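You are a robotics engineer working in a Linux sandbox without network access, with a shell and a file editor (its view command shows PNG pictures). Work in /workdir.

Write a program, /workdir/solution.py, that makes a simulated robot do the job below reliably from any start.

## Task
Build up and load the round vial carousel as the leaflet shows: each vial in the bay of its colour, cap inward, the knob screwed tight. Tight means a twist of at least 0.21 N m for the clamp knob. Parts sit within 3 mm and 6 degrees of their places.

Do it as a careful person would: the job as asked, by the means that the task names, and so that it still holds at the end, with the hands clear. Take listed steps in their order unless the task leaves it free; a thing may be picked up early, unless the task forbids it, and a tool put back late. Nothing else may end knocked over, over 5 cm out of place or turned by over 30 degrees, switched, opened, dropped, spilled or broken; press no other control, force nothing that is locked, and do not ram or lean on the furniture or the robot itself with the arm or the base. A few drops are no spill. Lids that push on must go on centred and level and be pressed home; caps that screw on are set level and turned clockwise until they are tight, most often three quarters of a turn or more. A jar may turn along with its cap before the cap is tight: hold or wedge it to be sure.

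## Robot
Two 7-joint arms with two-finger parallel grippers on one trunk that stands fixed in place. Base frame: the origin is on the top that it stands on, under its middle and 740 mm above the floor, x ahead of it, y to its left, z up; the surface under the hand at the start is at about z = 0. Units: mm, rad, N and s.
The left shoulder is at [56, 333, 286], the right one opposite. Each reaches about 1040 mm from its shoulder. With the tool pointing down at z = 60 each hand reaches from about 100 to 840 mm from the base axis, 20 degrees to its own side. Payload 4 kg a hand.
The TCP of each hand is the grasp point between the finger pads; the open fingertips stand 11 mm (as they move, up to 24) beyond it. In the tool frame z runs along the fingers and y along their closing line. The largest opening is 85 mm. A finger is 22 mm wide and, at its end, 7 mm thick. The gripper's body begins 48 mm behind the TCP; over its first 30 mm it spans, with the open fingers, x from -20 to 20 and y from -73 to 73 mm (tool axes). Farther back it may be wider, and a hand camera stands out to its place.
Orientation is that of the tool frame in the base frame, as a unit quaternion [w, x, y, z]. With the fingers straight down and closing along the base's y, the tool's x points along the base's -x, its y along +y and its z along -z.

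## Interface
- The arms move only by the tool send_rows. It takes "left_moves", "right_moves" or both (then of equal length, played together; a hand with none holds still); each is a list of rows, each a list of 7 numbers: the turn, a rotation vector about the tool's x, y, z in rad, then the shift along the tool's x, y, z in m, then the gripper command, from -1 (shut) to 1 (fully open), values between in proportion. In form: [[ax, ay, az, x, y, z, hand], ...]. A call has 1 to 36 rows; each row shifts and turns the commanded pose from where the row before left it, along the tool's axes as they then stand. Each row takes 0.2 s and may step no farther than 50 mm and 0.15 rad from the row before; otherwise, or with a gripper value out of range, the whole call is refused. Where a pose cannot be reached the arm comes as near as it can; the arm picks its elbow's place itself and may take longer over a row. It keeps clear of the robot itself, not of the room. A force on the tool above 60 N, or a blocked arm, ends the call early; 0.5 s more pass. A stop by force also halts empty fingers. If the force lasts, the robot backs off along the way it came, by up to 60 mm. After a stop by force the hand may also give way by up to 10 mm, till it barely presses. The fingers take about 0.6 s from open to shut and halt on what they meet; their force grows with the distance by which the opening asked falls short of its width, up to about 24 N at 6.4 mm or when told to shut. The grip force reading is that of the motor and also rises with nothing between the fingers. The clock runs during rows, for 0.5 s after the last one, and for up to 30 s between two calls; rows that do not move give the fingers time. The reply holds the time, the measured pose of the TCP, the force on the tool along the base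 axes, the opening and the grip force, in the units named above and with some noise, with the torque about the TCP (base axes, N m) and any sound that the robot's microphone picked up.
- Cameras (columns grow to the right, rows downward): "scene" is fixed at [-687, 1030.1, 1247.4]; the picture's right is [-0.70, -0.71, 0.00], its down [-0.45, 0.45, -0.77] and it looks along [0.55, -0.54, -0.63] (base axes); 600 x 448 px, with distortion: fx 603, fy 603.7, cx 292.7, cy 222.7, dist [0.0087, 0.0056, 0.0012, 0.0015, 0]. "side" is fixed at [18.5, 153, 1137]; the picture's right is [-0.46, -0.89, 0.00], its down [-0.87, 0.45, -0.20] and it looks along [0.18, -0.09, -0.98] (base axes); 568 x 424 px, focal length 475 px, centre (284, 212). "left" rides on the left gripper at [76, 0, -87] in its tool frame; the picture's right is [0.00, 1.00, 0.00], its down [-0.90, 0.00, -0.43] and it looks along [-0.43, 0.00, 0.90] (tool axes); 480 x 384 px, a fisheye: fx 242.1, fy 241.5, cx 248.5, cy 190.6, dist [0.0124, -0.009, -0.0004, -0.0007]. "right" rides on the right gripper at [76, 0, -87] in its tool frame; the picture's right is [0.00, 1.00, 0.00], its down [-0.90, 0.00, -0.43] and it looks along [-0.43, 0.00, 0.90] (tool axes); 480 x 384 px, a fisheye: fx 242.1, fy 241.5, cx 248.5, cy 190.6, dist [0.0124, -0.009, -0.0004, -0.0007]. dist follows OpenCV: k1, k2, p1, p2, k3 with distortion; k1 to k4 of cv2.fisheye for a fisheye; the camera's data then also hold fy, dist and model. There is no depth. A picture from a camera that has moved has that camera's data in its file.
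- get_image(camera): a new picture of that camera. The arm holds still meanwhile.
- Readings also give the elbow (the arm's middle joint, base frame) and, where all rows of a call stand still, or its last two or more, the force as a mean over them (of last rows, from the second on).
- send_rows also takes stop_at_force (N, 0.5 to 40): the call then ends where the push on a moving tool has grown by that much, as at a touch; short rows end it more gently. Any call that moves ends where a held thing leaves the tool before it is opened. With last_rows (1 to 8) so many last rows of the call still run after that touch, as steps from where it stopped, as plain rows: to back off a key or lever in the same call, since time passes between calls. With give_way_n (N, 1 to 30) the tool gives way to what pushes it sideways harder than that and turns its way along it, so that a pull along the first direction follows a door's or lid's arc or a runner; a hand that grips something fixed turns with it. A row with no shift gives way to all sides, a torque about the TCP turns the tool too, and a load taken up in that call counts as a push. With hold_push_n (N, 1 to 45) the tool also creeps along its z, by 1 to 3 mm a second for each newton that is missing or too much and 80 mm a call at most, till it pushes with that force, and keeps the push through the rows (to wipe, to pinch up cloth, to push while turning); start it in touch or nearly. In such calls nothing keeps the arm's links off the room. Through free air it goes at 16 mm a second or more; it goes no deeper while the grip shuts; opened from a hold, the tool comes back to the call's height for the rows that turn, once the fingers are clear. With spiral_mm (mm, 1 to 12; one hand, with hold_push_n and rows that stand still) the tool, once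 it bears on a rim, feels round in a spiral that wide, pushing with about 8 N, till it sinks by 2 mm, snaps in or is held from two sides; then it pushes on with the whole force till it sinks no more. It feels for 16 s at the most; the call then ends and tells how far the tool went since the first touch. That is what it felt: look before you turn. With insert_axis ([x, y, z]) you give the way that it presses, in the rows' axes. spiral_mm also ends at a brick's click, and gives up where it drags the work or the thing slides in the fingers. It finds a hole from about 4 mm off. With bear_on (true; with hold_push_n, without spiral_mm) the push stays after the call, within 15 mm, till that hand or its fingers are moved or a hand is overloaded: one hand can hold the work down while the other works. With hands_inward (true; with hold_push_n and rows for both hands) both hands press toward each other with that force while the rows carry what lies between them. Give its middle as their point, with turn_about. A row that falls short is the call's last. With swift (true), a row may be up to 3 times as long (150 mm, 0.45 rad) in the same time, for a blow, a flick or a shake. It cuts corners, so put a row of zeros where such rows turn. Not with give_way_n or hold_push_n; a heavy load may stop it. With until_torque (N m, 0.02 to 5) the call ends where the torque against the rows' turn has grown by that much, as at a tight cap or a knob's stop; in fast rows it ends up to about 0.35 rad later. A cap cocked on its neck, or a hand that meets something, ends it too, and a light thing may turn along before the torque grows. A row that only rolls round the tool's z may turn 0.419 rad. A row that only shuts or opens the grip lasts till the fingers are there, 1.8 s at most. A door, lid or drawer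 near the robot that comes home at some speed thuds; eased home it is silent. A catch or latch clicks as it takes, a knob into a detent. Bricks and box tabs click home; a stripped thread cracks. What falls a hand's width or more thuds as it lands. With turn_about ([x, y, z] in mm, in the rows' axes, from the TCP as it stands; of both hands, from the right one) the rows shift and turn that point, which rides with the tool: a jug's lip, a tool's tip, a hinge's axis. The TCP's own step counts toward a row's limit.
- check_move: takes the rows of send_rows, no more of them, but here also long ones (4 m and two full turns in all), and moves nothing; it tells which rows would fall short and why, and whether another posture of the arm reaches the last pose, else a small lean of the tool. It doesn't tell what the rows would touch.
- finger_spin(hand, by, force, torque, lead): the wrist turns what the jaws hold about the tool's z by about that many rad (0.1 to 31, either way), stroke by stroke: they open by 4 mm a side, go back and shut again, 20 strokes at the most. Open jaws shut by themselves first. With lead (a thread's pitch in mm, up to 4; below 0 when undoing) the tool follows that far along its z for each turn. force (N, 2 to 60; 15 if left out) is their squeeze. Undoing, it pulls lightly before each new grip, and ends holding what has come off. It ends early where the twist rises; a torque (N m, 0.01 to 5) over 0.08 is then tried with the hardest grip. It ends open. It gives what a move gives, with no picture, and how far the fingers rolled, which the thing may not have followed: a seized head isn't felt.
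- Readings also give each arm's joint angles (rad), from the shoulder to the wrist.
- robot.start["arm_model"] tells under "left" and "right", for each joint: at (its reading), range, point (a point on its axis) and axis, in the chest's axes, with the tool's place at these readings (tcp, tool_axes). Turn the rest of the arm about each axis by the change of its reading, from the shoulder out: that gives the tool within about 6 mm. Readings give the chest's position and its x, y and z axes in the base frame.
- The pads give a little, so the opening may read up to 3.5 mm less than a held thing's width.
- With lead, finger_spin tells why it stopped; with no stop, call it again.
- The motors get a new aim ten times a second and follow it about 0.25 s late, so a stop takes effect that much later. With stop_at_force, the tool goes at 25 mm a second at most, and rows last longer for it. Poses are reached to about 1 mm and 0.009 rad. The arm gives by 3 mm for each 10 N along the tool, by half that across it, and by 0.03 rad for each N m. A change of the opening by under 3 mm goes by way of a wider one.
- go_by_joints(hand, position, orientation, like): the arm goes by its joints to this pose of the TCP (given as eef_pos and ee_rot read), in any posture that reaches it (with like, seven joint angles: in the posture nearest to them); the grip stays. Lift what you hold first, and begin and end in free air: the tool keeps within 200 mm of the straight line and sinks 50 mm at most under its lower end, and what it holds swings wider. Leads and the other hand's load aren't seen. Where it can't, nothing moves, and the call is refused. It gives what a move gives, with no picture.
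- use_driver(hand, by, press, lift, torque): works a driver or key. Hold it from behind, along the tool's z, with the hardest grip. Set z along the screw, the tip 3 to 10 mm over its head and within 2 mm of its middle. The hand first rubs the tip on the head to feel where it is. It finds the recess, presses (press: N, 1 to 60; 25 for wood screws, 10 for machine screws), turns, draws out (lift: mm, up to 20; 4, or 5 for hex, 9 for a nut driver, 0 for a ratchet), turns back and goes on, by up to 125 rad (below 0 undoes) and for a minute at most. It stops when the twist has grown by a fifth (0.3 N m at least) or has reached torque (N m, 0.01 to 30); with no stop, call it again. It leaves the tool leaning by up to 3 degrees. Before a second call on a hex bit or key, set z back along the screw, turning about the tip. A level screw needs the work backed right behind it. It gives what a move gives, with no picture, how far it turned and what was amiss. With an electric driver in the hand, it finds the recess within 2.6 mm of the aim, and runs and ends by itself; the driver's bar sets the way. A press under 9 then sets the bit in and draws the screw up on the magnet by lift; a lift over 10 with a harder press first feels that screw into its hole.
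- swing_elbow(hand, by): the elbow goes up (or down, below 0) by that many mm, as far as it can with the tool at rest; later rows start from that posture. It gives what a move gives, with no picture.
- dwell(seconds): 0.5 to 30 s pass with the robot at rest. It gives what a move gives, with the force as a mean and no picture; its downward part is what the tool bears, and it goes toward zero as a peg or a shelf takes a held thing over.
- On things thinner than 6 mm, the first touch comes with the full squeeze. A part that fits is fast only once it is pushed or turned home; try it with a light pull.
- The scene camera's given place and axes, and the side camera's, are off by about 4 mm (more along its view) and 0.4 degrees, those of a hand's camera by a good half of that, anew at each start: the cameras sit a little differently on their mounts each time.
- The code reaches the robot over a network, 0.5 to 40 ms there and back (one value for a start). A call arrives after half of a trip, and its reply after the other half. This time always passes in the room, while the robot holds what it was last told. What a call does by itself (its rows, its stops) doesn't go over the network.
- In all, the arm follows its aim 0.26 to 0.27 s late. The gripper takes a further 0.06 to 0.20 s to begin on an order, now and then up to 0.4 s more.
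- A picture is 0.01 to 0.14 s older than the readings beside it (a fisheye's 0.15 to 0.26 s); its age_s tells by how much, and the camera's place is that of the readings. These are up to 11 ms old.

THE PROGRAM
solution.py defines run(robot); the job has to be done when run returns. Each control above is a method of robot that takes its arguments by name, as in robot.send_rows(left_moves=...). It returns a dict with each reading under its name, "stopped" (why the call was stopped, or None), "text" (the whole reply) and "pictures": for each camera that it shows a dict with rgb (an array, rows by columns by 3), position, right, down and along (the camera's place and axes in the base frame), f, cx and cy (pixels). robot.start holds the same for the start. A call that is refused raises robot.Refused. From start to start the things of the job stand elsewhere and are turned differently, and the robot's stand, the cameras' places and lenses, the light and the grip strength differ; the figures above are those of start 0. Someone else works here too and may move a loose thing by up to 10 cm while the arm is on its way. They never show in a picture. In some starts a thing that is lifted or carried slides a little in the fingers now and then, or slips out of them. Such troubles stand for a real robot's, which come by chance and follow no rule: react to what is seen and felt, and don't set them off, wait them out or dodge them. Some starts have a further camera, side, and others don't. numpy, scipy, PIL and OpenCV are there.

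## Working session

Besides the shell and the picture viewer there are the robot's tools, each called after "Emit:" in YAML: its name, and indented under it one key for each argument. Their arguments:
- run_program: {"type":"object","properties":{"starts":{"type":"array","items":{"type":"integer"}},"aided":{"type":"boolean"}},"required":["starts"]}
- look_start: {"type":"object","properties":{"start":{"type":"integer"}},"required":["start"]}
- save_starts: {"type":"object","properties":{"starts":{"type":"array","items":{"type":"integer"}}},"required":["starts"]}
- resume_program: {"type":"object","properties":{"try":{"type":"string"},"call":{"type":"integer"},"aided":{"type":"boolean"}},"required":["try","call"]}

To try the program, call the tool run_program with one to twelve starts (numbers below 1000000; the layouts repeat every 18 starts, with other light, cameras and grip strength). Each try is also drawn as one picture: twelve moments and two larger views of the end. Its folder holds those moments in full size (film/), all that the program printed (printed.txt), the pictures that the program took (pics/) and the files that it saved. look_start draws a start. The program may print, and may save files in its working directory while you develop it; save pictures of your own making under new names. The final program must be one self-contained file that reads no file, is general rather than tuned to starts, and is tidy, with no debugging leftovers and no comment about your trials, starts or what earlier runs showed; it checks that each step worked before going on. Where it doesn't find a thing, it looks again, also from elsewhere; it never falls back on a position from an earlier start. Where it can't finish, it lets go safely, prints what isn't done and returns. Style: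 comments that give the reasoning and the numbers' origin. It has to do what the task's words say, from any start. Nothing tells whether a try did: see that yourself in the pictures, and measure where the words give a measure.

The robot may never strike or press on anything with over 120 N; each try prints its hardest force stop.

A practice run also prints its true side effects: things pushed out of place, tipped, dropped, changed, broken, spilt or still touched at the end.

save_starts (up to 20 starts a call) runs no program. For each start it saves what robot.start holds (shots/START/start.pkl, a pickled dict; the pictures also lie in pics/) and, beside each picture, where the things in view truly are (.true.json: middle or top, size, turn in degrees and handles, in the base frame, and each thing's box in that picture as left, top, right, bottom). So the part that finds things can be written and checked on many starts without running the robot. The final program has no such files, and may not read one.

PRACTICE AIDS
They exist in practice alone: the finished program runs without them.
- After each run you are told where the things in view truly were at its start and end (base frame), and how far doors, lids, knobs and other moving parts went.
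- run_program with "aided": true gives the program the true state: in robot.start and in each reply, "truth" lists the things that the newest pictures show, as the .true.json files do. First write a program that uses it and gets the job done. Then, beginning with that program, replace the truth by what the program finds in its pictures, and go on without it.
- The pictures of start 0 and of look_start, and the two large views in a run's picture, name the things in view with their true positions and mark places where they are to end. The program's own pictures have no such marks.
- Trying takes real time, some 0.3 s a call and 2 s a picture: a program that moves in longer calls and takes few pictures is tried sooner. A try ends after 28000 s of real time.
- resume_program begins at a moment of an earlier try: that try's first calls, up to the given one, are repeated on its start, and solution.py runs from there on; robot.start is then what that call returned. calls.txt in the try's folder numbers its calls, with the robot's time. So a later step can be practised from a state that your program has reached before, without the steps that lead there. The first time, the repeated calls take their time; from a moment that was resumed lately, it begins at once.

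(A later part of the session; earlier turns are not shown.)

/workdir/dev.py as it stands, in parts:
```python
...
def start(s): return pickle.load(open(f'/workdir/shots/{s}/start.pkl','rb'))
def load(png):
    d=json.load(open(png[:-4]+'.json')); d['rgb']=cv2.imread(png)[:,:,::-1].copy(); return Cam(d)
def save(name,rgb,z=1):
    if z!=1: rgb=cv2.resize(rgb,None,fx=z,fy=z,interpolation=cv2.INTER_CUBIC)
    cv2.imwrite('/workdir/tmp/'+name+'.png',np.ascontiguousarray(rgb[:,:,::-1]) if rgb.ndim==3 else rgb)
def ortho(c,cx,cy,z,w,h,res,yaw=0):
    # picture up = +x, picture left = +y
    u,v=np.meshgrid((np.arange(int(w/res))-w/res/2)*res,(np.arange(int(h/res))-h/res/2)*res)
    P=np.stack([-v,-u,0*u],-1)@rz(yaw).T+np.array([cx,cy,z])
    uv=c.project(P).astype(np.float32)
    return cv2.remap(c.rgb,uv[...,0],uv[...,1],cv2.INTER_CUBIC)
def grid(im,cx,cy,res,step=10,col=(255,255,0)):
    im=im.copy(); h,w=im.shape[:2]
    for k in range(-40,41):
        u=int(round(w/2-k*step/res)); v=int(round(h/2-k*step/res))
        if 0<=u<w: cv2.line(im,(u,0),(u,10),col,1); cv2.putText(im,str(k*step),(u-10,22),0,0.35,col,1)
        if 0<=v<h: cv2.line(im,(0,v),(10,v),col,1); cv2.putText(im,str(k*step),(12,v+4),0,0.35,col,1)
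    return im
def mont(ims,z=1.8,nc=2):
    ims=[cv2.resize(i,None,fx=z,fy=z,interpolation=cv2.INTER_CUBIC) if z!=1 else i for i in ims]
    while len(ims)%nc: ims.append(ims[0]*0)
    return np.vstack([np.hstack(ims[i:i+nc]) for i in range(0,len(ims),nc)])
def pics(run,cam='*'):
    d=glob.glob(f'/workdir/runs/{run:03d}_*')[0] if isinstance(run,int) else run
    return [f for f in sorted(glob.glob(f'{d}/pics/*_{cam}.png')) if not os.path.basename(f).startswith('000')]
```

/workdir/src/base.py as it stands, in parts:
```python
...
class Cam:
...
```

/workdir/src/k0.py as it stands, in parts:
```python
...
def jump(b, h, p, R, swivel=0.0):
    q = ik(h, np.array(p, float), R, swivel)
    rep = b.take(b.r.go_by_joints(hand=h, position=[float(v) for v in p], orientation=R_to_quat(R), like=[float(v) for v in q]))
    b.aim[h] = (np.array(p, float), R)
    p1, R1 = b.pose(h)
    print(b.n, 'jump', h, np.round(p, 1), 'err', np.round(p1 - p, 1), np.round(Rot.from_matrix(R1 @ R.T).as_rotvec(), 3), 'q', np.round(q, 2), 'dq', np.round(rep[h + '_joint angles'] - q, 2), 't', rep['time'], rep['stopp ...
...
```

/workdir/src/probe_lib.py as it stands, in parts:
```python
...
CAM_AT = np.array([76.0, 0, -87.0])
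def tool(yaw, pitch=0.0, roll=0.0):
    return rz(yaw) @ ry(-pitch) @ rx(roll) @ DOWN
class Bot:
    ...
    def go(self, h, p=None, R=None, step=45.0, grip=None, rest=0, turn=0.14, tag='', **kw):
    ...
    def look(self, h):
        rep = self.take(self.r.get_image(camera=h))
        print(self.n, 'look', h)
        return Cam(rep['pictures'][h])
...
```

View /workdir/tmp/m.png

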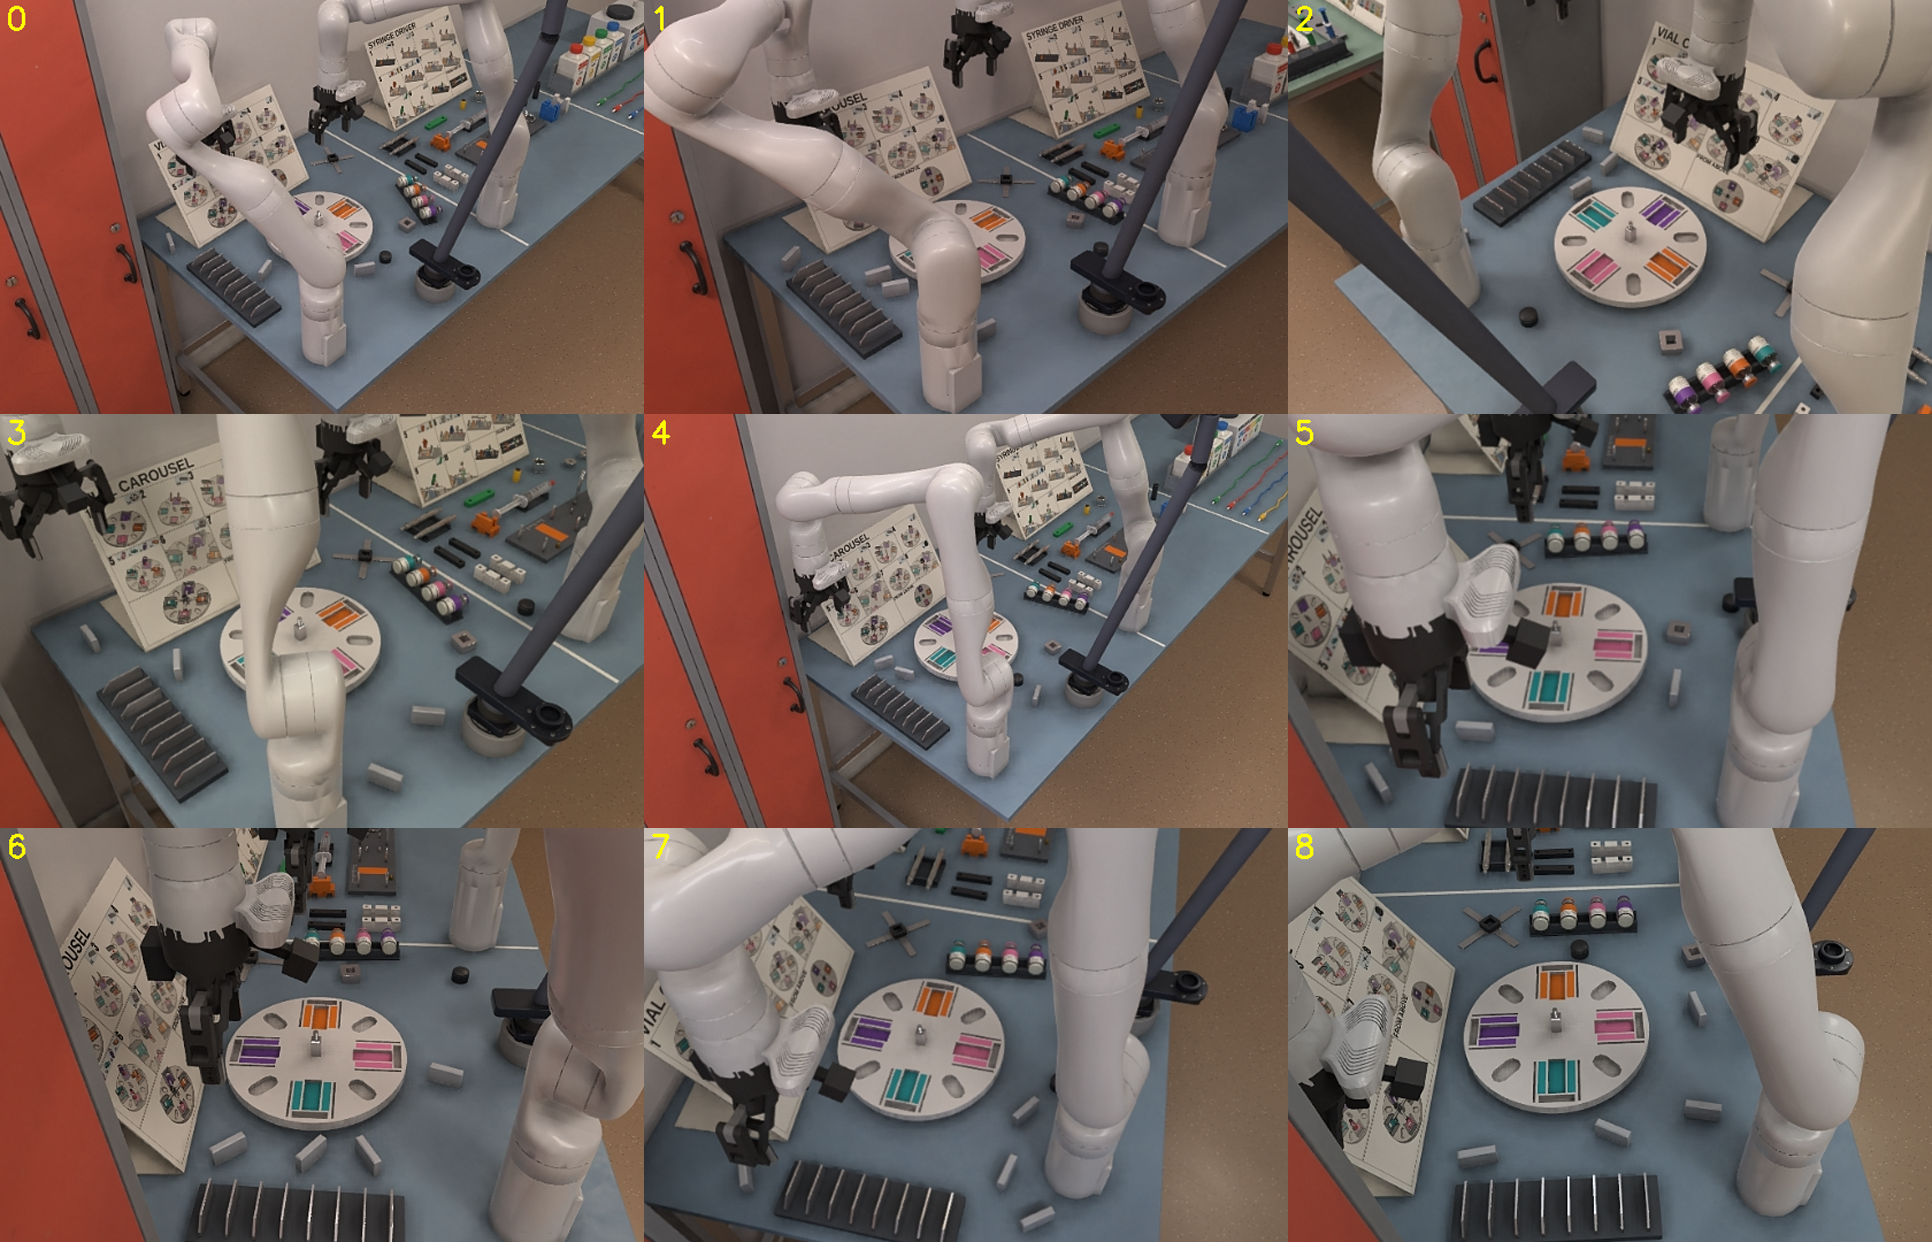

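View /workdir/tmp/m2.png

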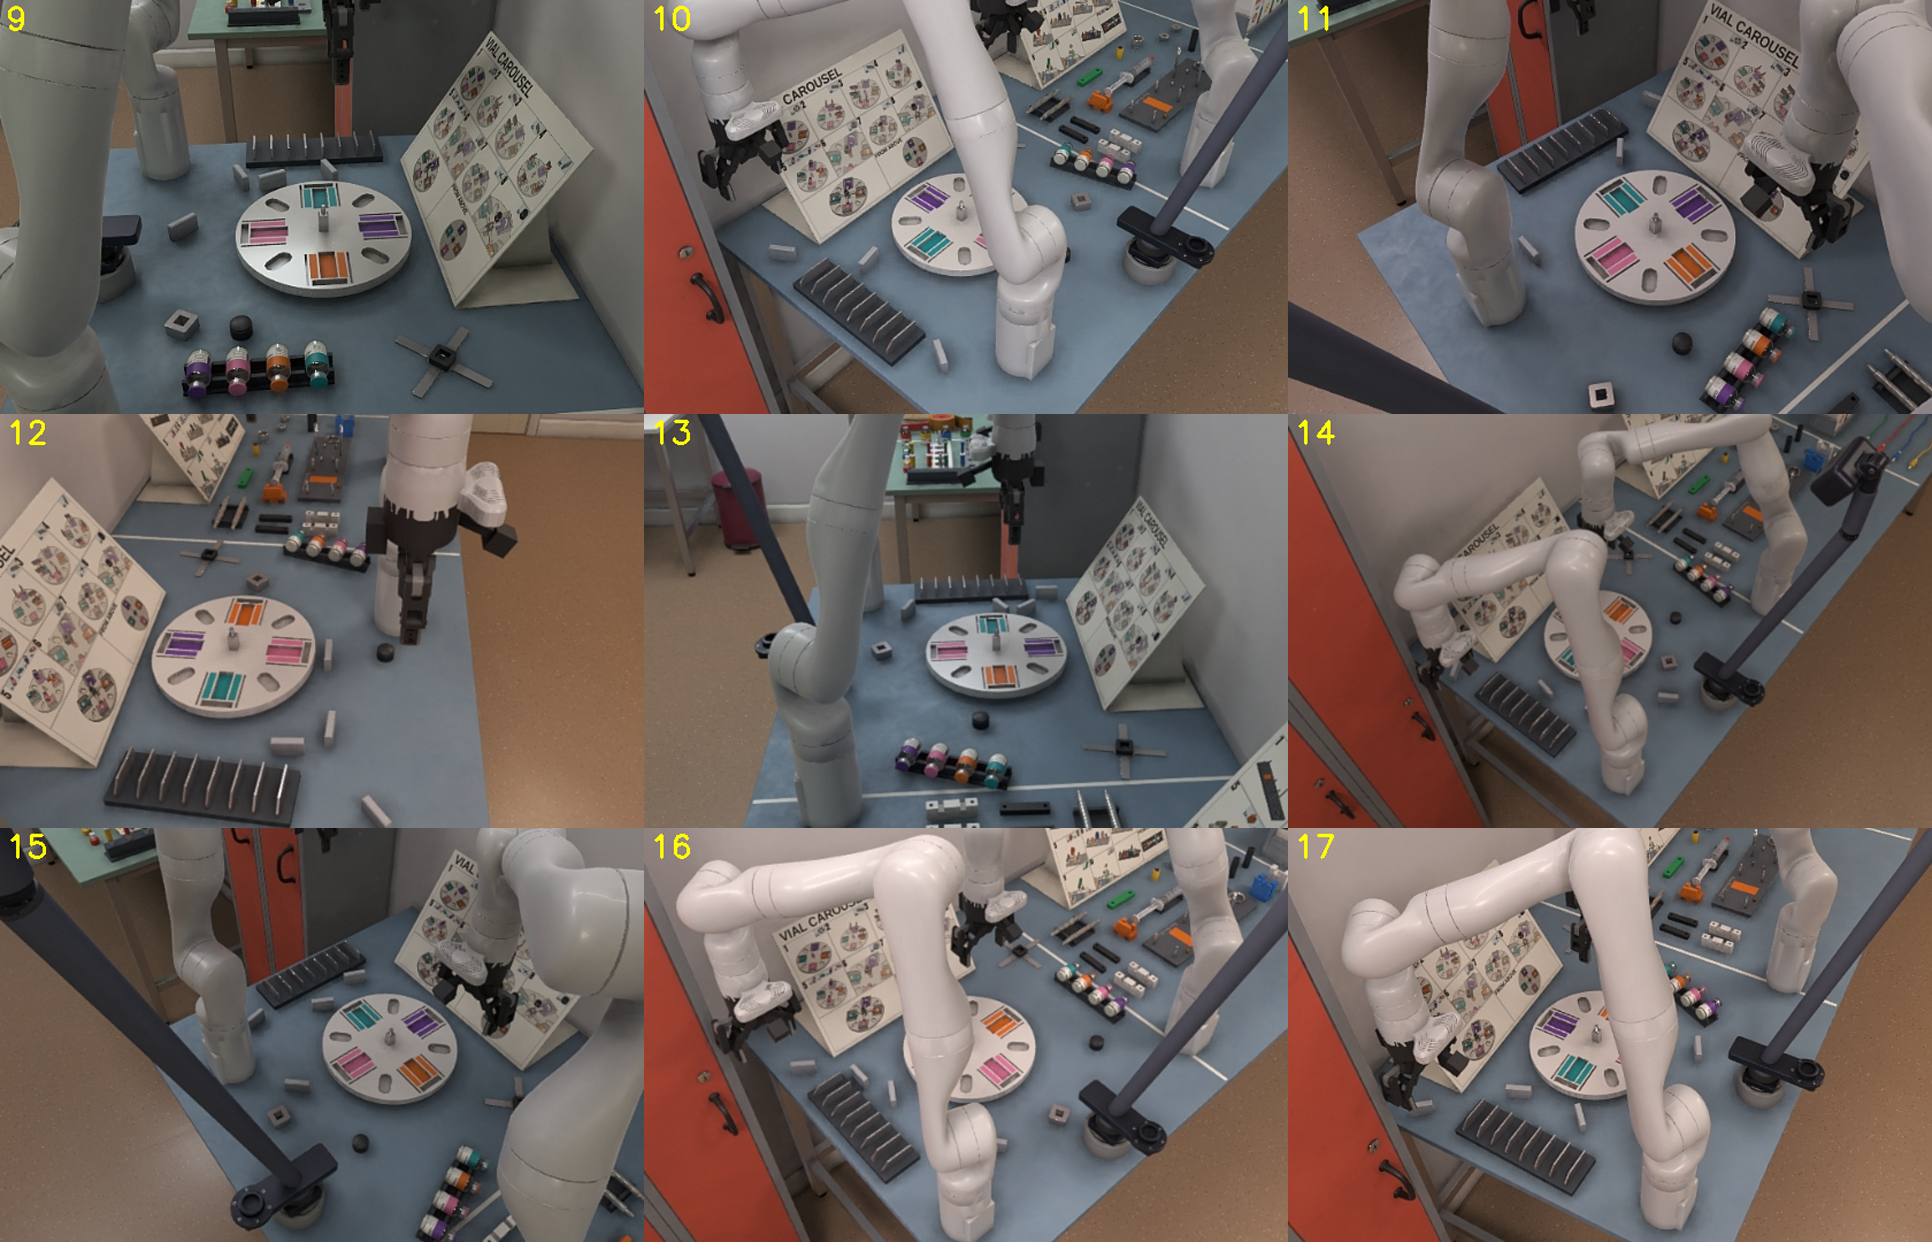

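```bash
cd /workdir && python3 -c "
from dev import *
st=start(0)
c=Cam(st['pictures']['right'])
im=ortho(c,350,-100,10,700,700,0.6)
save('m',grid(im,350,-100,0.6,50))
"
```

```text
(no output)
```

View /workdir/tmp/m.png

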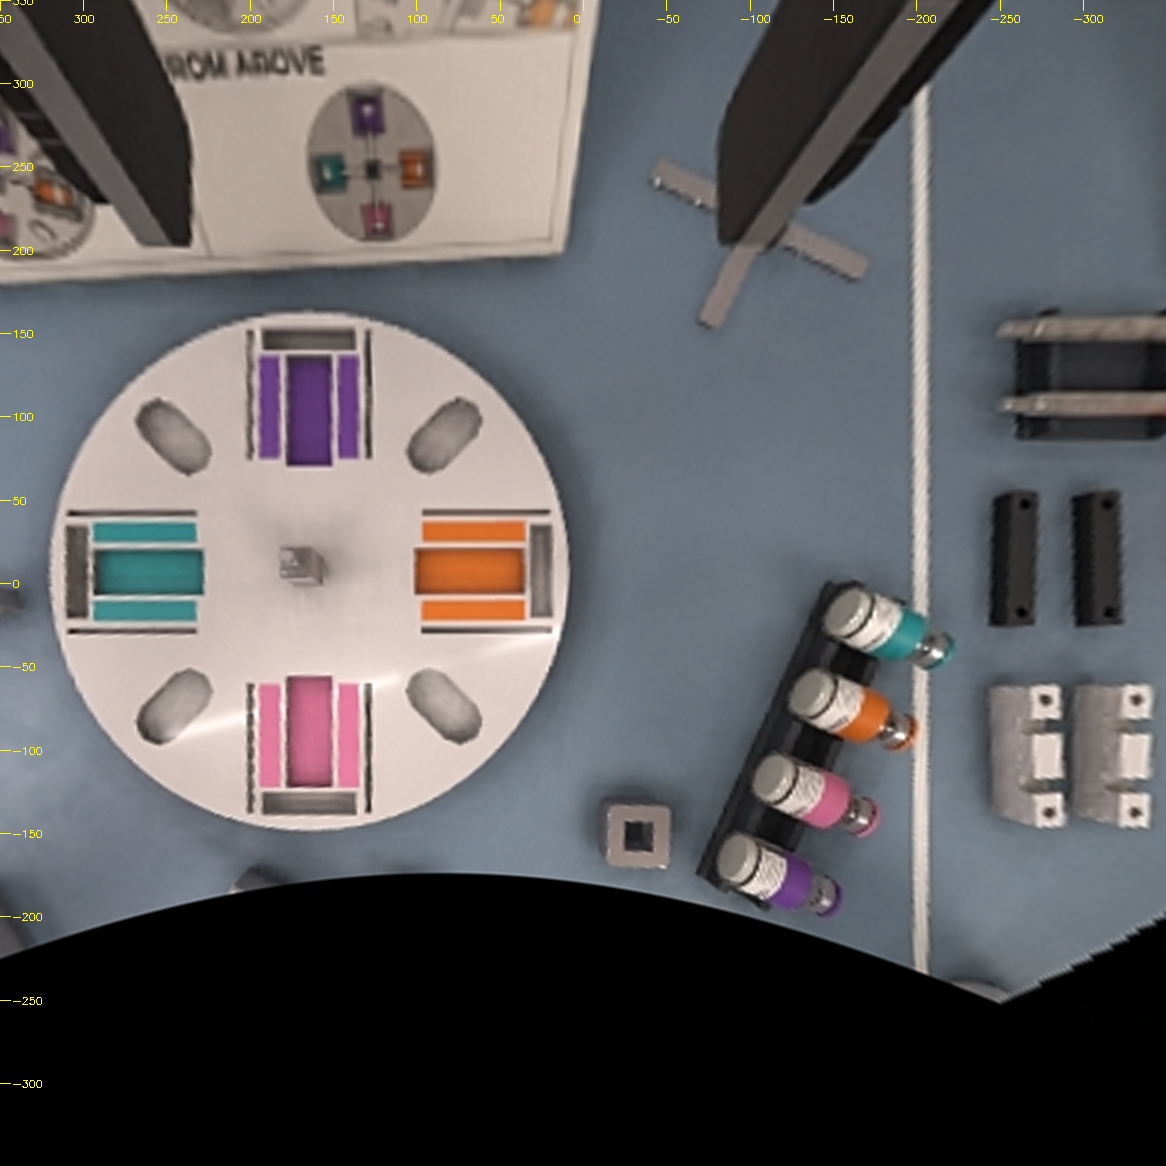

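```bash
cd /workdir && python3 -c "
from dev import *
c=load(pics(7)[-3])
im=ortho(c,180,0,18,300,300,0.4)
save('m',grid(im,180,0,0.4,20))
"; cat runs/005*/solution.py | sed -n '/^def run/,$p'
```

```text
def run(robot):
    b = Bot(robot)
    D = np.array([353.4, 63, 34.])
    b.go('right', [350, -250, 250])
    for p, yaw in (([380, 200, 150], 0), ([400, -40, 150], 0), ([270, 60, 140], 1.57), ([420, 100, 180], 1.57), ([300, 160, 150], 3.1), ([260, -30, 150], 3.1), ([354, 130, 120], 4.7)):
        b.go('left', p, tool(yaw), rest=3); b.look('left')
    b.go('left', [250, 200, 150], tool(3.14), grip=-1)
    for p, z in (([230, 190], 40), ([300, 100], 75)):
        b.go('left', [*p, 100]); b.go('left', [*p, z], rest=2)
        b.go('left', [*p, z - 25], step=1.0, stop_at_force=3, tag='touch')
        b.go('left', rest=2)
        b.go('left', [*p, 100])
    # finger into the oval dent, push along the rim
    c = D[:2] + 106 * np.array([-1, 1]) / 2 ** .5
    b.go('left', [*c, 100], tool(3.14 - 0.785))
    b.go('left', [*c, 70], rest=2)
    b.go('left', [*c, 40], step=1.0, stop_at_force=3, tag='dent')
    p = b.aim['left'][0] + [0, 0, 2]
    b.go('left', p, rest=2)
    b.go('left', p + np.array([1, 1, 0]) * 12, step=1, stop_at_force=8, tag='push')
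    b.go('left', rest=2)
    b.go('left', p, rest=2)
    b.go('left', p + [0, 0, 100], rest=3, grip=1); b.look('left')
    # low views
    b.go('left', [250, 300, 200], tool(0), rest=1)
    b.go('left', [230, 350, 70], tool(0, 0.3), rest=3); b.look('left')
    b.go('left', [250, 330, 200], tool(0), rest=1)
    b.go('left', [350, 330, 110], tool(1.57), rest=3); b.look('left')
    b.go('left', [330, 360, 200], tool(1.57), rest=3); b.look('left')
    b.go('right', [300, -120, 70], tool(0.6, 0.5), rest=3); b.look('right')
    b.go('right', [300, -120, 150], tool(0.0, 0.0), rest=1)
    b.go('right', [500, -200, 60], tool(0.0, 0.3), rest=3); b.look('right')
    b.go('right', [590, -190, 80], tool(0.0, 0.0), rest=3); b.look('right')
    b.go('right', [350, -250, 200], tool(0.0, 0.0), rest=3); b.look('right')
    b.go('right', [250, -220, 110], tool(-1.57, 0.0), rest=3); b.look('right')
    b.go('right', [200, -40, 70], tool(-3.1, 0.4), rest=3); b.look('right')
    b.go('right', [250, -220, 200], tool(-1.57, 0.0))
```

View /workdir/tmp/m.png

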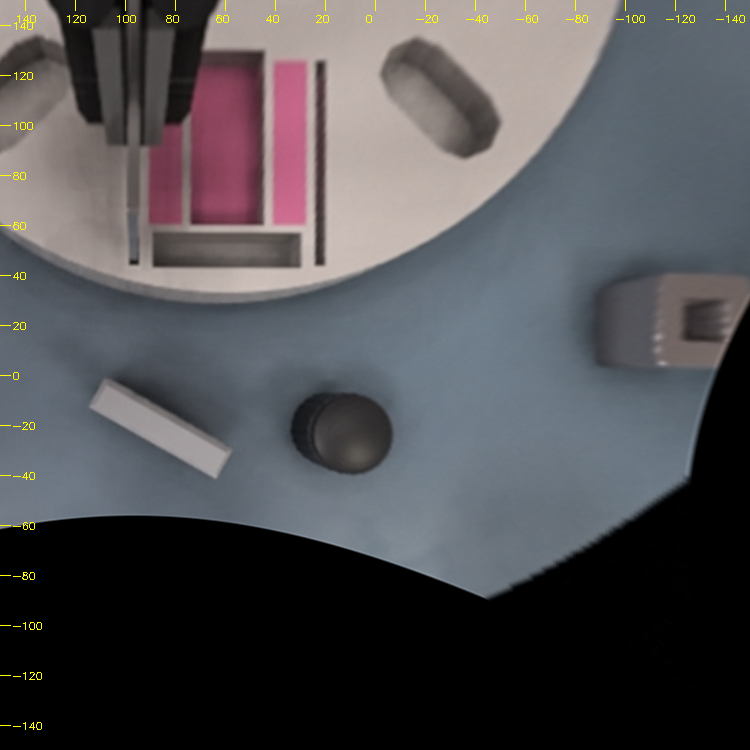

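```bash
cd /workdir && cat > src/p9.py <<'EOF'
def view(b, h, cam, yaw, pitch, swivel=0.0):
    R = tool(yaw, pitch); p = np.array(cam, float) - R @ CAM_AT
    jump(b, h, p, R, swivel); b.go(h, rest=1); b.look(h)
def run(robot):
    b = Bot(robot)
    jump(b, 'left', [330, 330, 250], tool(0))
    h = 'right'
    jump(b, h, [330, -130, 200], tool(0))
    for cam, yaw, pitch in (([200, -130, 150], 0, 0), ([200, -190, 150], 1.57, 0), ([157, 10, 150], 0, 0), ([157, -50, 150], 1.57, 0.1),
                            ([353, 63, 230], 0, 0), ([353, -10, 200], 1.57, 0.2), ([565, -205, 150], 1.57, 0), ([490, -205, 140], 0, 0.2), ([250, -230, 170], 1.15, 0), ([250, -230, 170], -0.42, 0)):
        R = tool(yaw, pitch); p = np.array(cam, float) - R @ CAM_AT
        b.go(h, b.aim[h][0] + [0, 0, 70])
        jump(b, h, p + [0, 0, 70], R)
        b.go(h, p, step=20, rest=3); b.look(h)
    b.go(h, b.aim[h][0] + [0, 0, 100])
    # post from the side
    view(b, h, [353, -60, 130], 1.57, 0.7, -0.4)
    jump(b, h, [330, -130, 200], tool(0))
EOF
cat src/base.py src/probe_lib.py src/k0.py src/p9.py > solution.py
```

```text
(no output)
```

Emit:
run_program:
  starts: [0]
  aided: true

```text
start 0: the program ran to its end; ended at 189 s after 47 calls; force stops 0; side effects: none; picture: runs/010_start0/film.png
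truly, at the start (base frame, mm): bay fin middle [232.0, 361.0, 22.0], turned -91.0 degrees; bay fin middle [266.0, 360.0, 22.0], turned -91.0 degrees; bay fin middle [300.0, 360.0, 22.0], turned -91.0 degrees; bay fin middle [334.0, 360.0, 22.0], turned -91.0 degrees; bay fin middle [368.0, 359.0, 22.0], turned -91.0 degrees; bay fin middle [402.0, 359.0, 22.0], turned -91.0 degrees; bay fin middle [436.0, 358.0, 22.0], turned -91.0 degrees; bay fin middle [470.0, 358.0, 22.0], turned -91.0 degrees; end stop middle [159.0, 86.0, 17.0], turned 151.0 degrees; end stop middle [330.0, 270.0, 17.0], turned 22.0 degrees; end stop middle [583.0, 383.0, 17.0], turned 68.0 degrees; end stop middle [144.0, 258.0, 17.0], turned 120.0 degrees; orange cap vial middle [272.0, -244.0, 27.0], turned 156.0 degrees; purple cap vial middle [179.0, -202.0, 27.0], turned -24.0 degrees; teal cap vial middle [318.0, -264.0, 27.0], turned 156.0 degrees; pink cap vial middle [225.0, -222.0, 27.0], turned -24.0 degrees
truly, at the end (base frame, mm): bay fin middle [232.0, 361.0, 22.0], turned -91.0 degrees; bay fin middle [266.0, 360.0, 22.0], turned -91.0 degrees; bay fin middle [300.0, 360.0, 22.0], turned -91.0 degrees; bay fin middle [334.0, 360.0, 22.0], turned -91.0 degrees; bay fin middle [368.0, 359.0, 22.0], turned -91.0 degrees; bay fin middle [402.0, 359.0, 22.0], turned -91.0 degrees; bay fin middle [436.0, 358.0, 22.0], turned -91.0 degrees; bay fin middle [470.0, 358.0, 22.0], turned -91.0 degrees; end stop middle [159.0, 86.0, 17.0], turned 151.0 degrees; end stop middle [330.0, 270.0, 17.0], turned 22.0 degrees; end stop middle [583.0, 383.0, 17.0], turned 68.0 degrees; end stop middle [144.0, 258.0, 17.0], turned 120.0 degrees; orange cap vial middle [272.0, -244.0, 27.0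], turned 156.0 degrees; purple cap vial middle [179.0, -202.0, 27.0], turned -24.0 degrees; teal cap vial middle [318.0, -264.0, 27.0], turned 156.0 degrees; pink cap vial middle [225.0, -222.0, 27.0], turned -24.0 degrees
85.2 t 113.3 [0.389, 0.808, 0.031, 1.473, -0.035, 0.86, -1.913]
30 look right
31  r [ 565.1 -129.   133. ] err [-0.9 -0.5 -1.2] [ 0.004 -0.001  0.004] F [0.2, -0.8, 0.4] T [0.03, -0.02, 0.02] w 85.2 t 114.3 [0.398, 0.707, 0.042, 1.414, -0.037, 1.019, -1.915]
32 jump right [ 581.8 -205.   139.8] err [0.3 0.  0.2] [0.002 0.002 0.   ] q [0.26 0.58 0.   1.66 0.08 0.71 2.82] dq [-0.05  0.   -0.07 -0.    0.05  0.01 -0.04] t 128.5 None []
33  r [ 581.8 -205.    69.8] err [ 1.  -2.   0.3] [0.002 0.002 0.   ] F [0.14, 0.18, -0.3] T [-0.02, -0.04, -0.01] w 85.2 t 130.5 [0.234, 0.696, -0.035, 1.721, 0.141, 0.538, 2.768]
34 look right
35  r [ 581.8 -205.   139.8] err [ 2.4 -0.1 -1. ] [ 0.002  0.002 -0.002] F [0.1, 0.5, 0.1] T [0.0, 0.02, 0.0] w 85.2 t 131.4 [0.213, 0.588, -0.072, 1.651, 0.14, 0.716, 2.775]
36 jump right [ 281.  -160.6  153. ] err [-0.  -0.4  0. ] [-0.002 -0.001  0.003] q [ 0.65  0.17  0.    2.25 -0.    0.71 -2.64] dq [ 0.04 -0.    0.04  0.   -0.01  0.    0.01] t 147.6 None []
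37  r [ 281.  -160.6   83. ] err [1.1 1.1 0.4] [-0.002 -0.001  0.003] F [-0.07, -0.07, -0.43] T [-0.01, -0.01, 0.05] w 85.2 t 149.6 [0.682, 0.363, 0.038, 2.351, -0.026, 0.428, -2.611]
38 look right
39  r [ 281.  -160.6  153. ] err [-0.2  0.9 -0.4] [ 0.    -0.004  0.003] F [0.1, 0.2, 0.0] T [-0.02, 0.02, 0.03] w 85.2 t 150.5 [0.707, 0.173, 0.056, 2.258, -0.01, 0.709, -2.63]
40 jump right [ 319.4 -261.   153. ] err [ 0.1  0.5 -0.2] [ 0.004  0.001 -0.003] q [ 0.26  0.15  0.    2.28 -0.    0.71  2.47] dq [-0.01  0.   -0.01 -0.   -0.    0.    0.  ] t 165.9 None []
41  r [ 319.4 -261.    83. ] err [-0.7 -2.3  2.3] [ 0.004  0.001 -0.003] F [0.34, 0.22, -0.18] T [-0.04, 0.04, 0.0] w 85.2 t 167.8 [0.229, 0.34, -0.017, 2.386, 0.003, 0.415, 2.471]
42 look right
43  r [ 319.4 -261.   183. ] err [-0.7 -1.7  3.4] [ 0.005 -0.003 -0.003] F [-0.6, 0.0, -0.1] T [0.01, 0.02, -0.04] w 85.2 t 169.0 [0.206, 0.079, -0.042, 2.224, 0.0, 0.838, 2.471]
44 jump right [353.1  54.2 112.4] err [-0.1 -0.6 -0.3] [ 0.002 -0.005 -0.001] q [ 0.09  0.69 -0.65  2.17 -1.55  0.19 -0.61] dq [ 0.02 -0.01  0.03  0.01 -0.06  0.02  0.05] t 178.5 None []
45  r [353.1  54.2 112.4] err [-0.2 -0.6 -0.3] [ 0.002 -0.005 -0.001] F [-0.15, 0.15, 0.07] T [0.03, 0.02, -0.02] w 85.2 t 179.4 [0.113, 0.675, -0.623, 2.173, -1.607, 0.208, -0.552]
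46 look right
47 jump right [ 330 -130  200] err [-0.2  0.   0.1] [0.002 0.    0.   ] q [ 0.63  0.2  -0.    2.01  0.    0.93  2.51] dq [-0.05  0.   -0.06 -0.    0.01 -0.   -0.02] t 189.1 None []
```

```bash
cd /workdir && grep -i -E "stop|leant|reach" runs/010*/printed.txt; python3 -c "
from dev import *
ims=[load(f).rgb[0:250,60:430] for f in pics(10)]
save('m',mont(ims,1.7,3))
"
```

```text
(no output)
```

View /workdir/tmp/m.png

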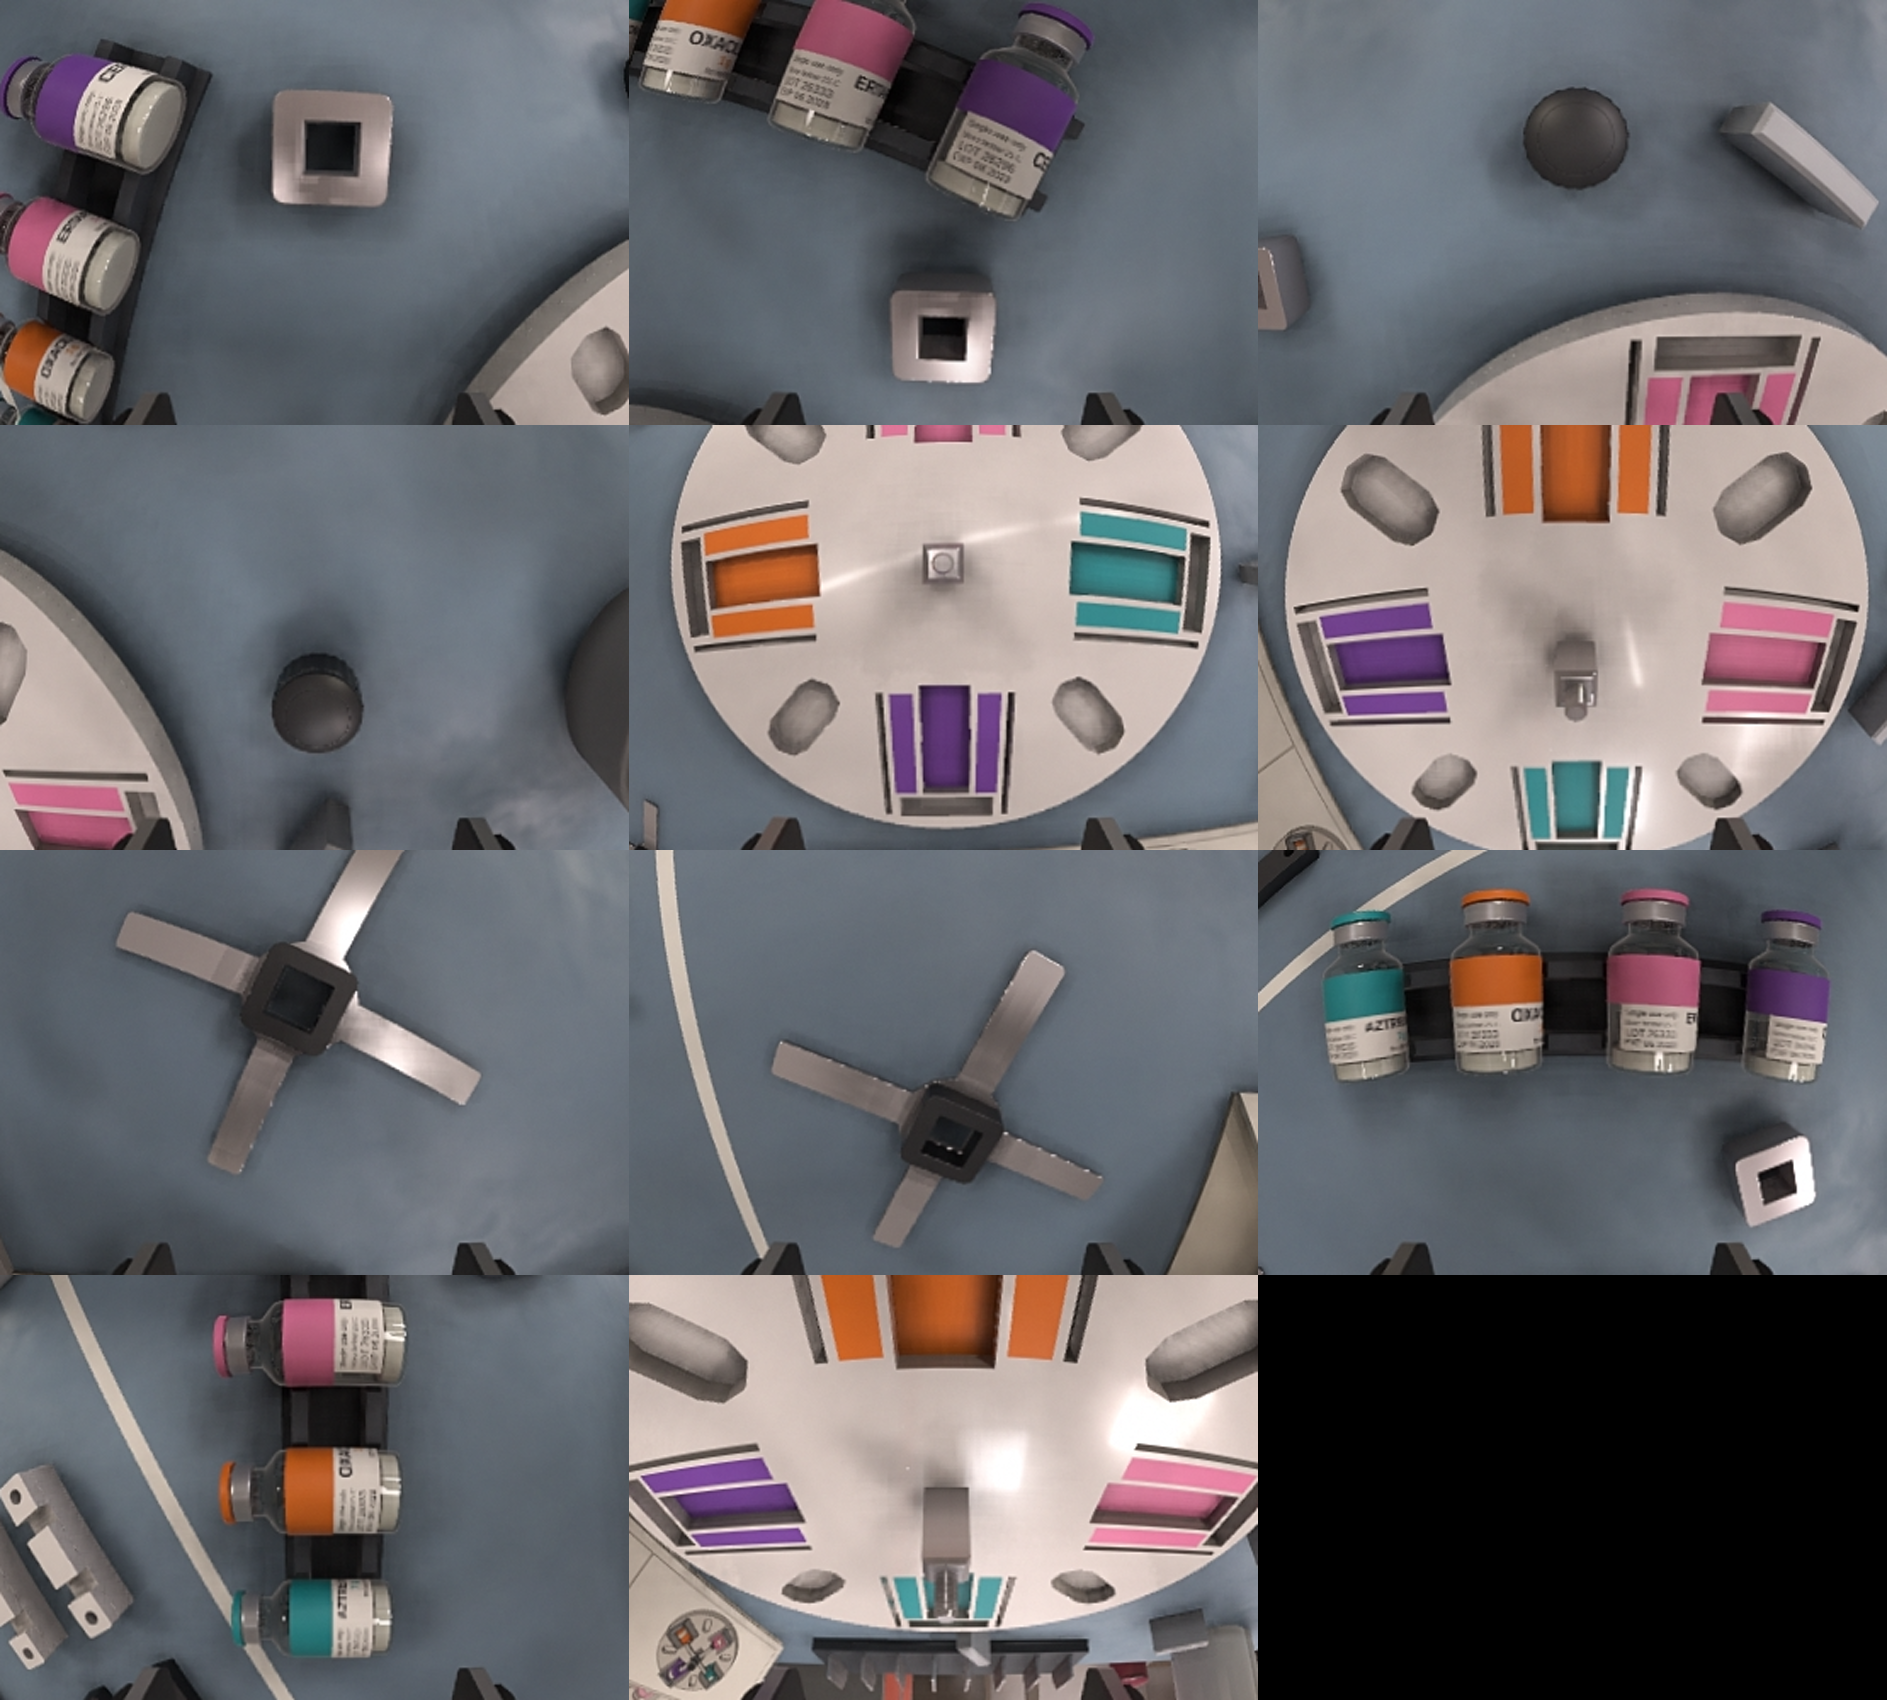

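```bash
cd /workdir && cat > meas.py <<'EOF'
from dev import *
import copy
X={'right':pickle.load(open('tmp/cal2.pkl','rb')),'left':pickle.load(open('tmp/cal1.pkl','rb'))}
def cal(f):
    k=load(f); x=X['right' if f.endswith('right.png') else 'left']
    c=copy.copy(k); c.pos=k.pos+k.R.T@x[4:7]; c.R=Rot.from_rotvec(x[7:10]).as_matrix()@k.R; return c
def gam(im,g=0.6): return (255*(im/255.)**g).astype(np.uint8)
EOF
python3 -c "
from meas import *
print(X)
K=[cal(f) for f in pics(10)]
r=0.14
ims=[grid(ortho(K[i],202,-130,22,64,64,r),0,0,r,5) for i in (0,1,8)]
ims+=[grid(gam(ortho(K[i],157,10,22,64,64,r)),0,0,r,5) for i in (2,3)]
ims+=[grid(ortho(K[4],353.4,63,71,64,64,r),0,0,r,5)]
ims+=[grid(gam(ortho(K[i],565,-205,14,64,64,r)),0,0,r,5) for i in (6,7)]
save('m',mont(ims,1,4))
"
```

```text
{'right': array([ 3.53431145e+02,  6.30379612e+01,  3.13711945e+01,  5.71983590e-04,
        2.35622462e+00, -2.03866716e+00,  2.50840297e+00,  1.73208269e-03,
       -1.32061444e-03, -2.30392259e-03,  9.98342857e-01]), 'left': array([ 3.52009712e+02,  6.24102852e+01,  3.09999699e+01, -7.12382644e-04,
       -4.46837073e-01, -3.39432693e+00,  2.38982324e+00,  4.64440637e-04,
        2.19044879e-03,  4.05511537e-03,  9.98585836e-01])}
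```

View /workdir/tmp/m.png

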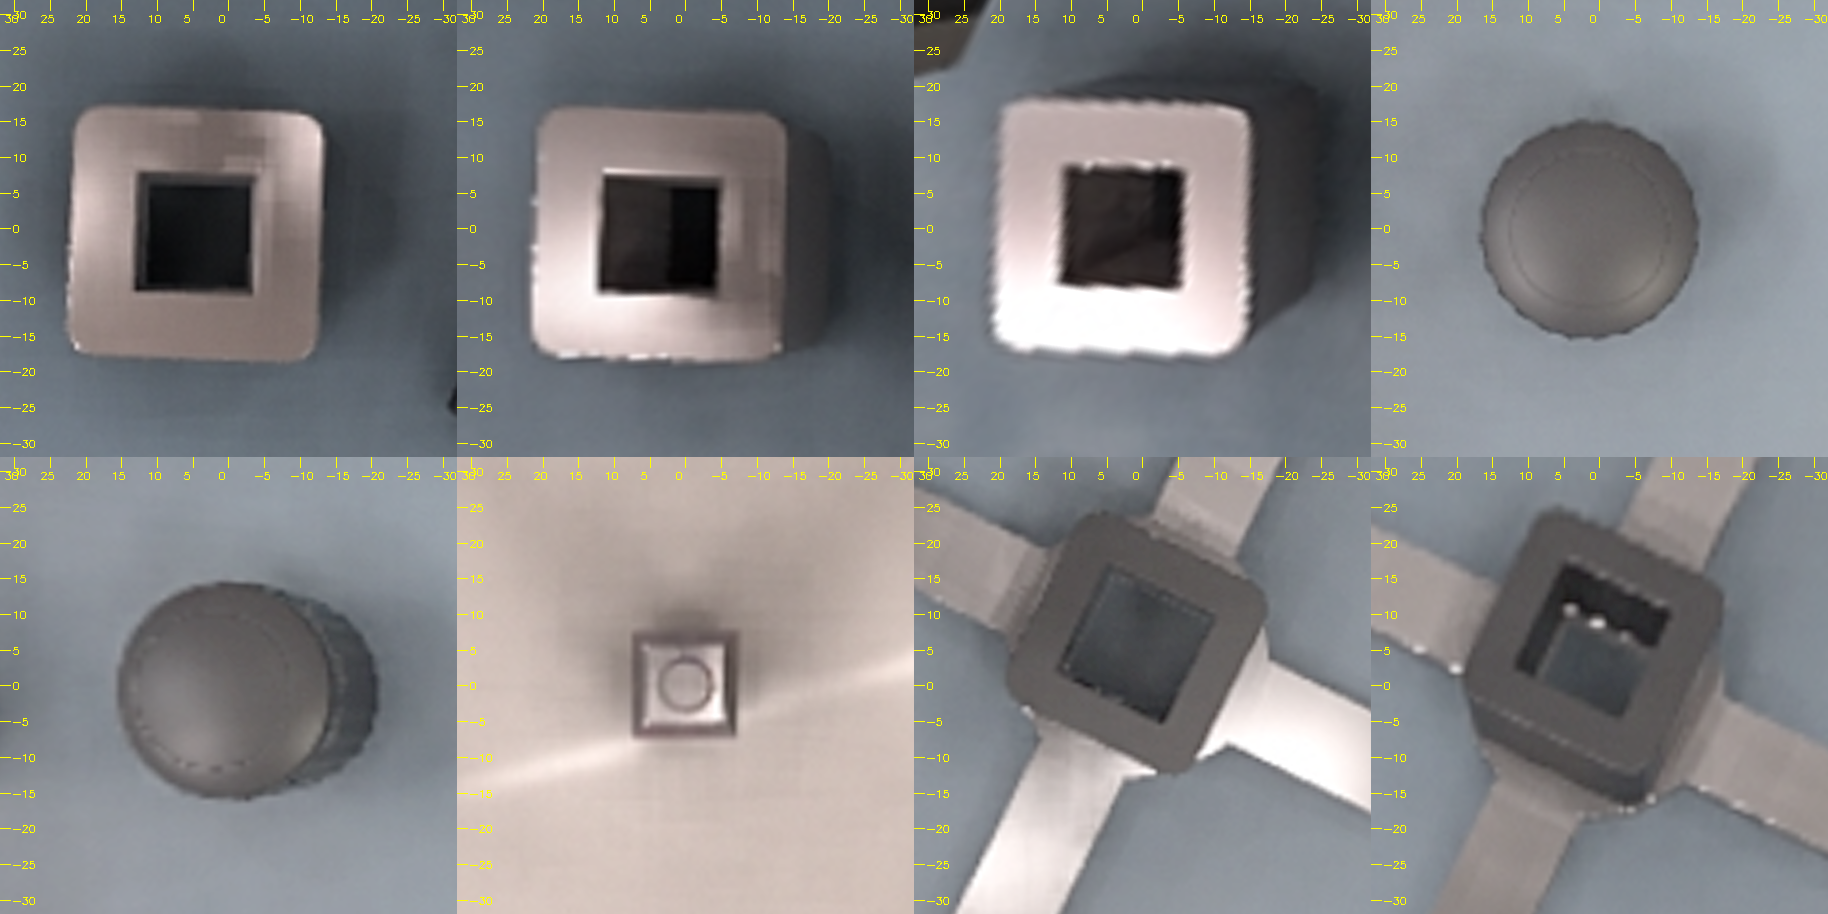

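```bash
cd /workdir && python3 -c "
from meas import *
ims=[]
for s in (0,4,14):
    c=Cam(start(s)['pictures']['scene'])
    ims.append(grid(gam(ortho(c,500,600,-740,900,900,1.5)),0,0,1.5,100))
for s in (0,4,14):
    c=Cam(start(s)['pictures']['scene'])
    ims.append(grid(gam(ortho(c,350,100,0,900,900,1.5)),0,0,1.5,100))
save('m',mont(ims,1,3))
"
```

```text
(no output)
```

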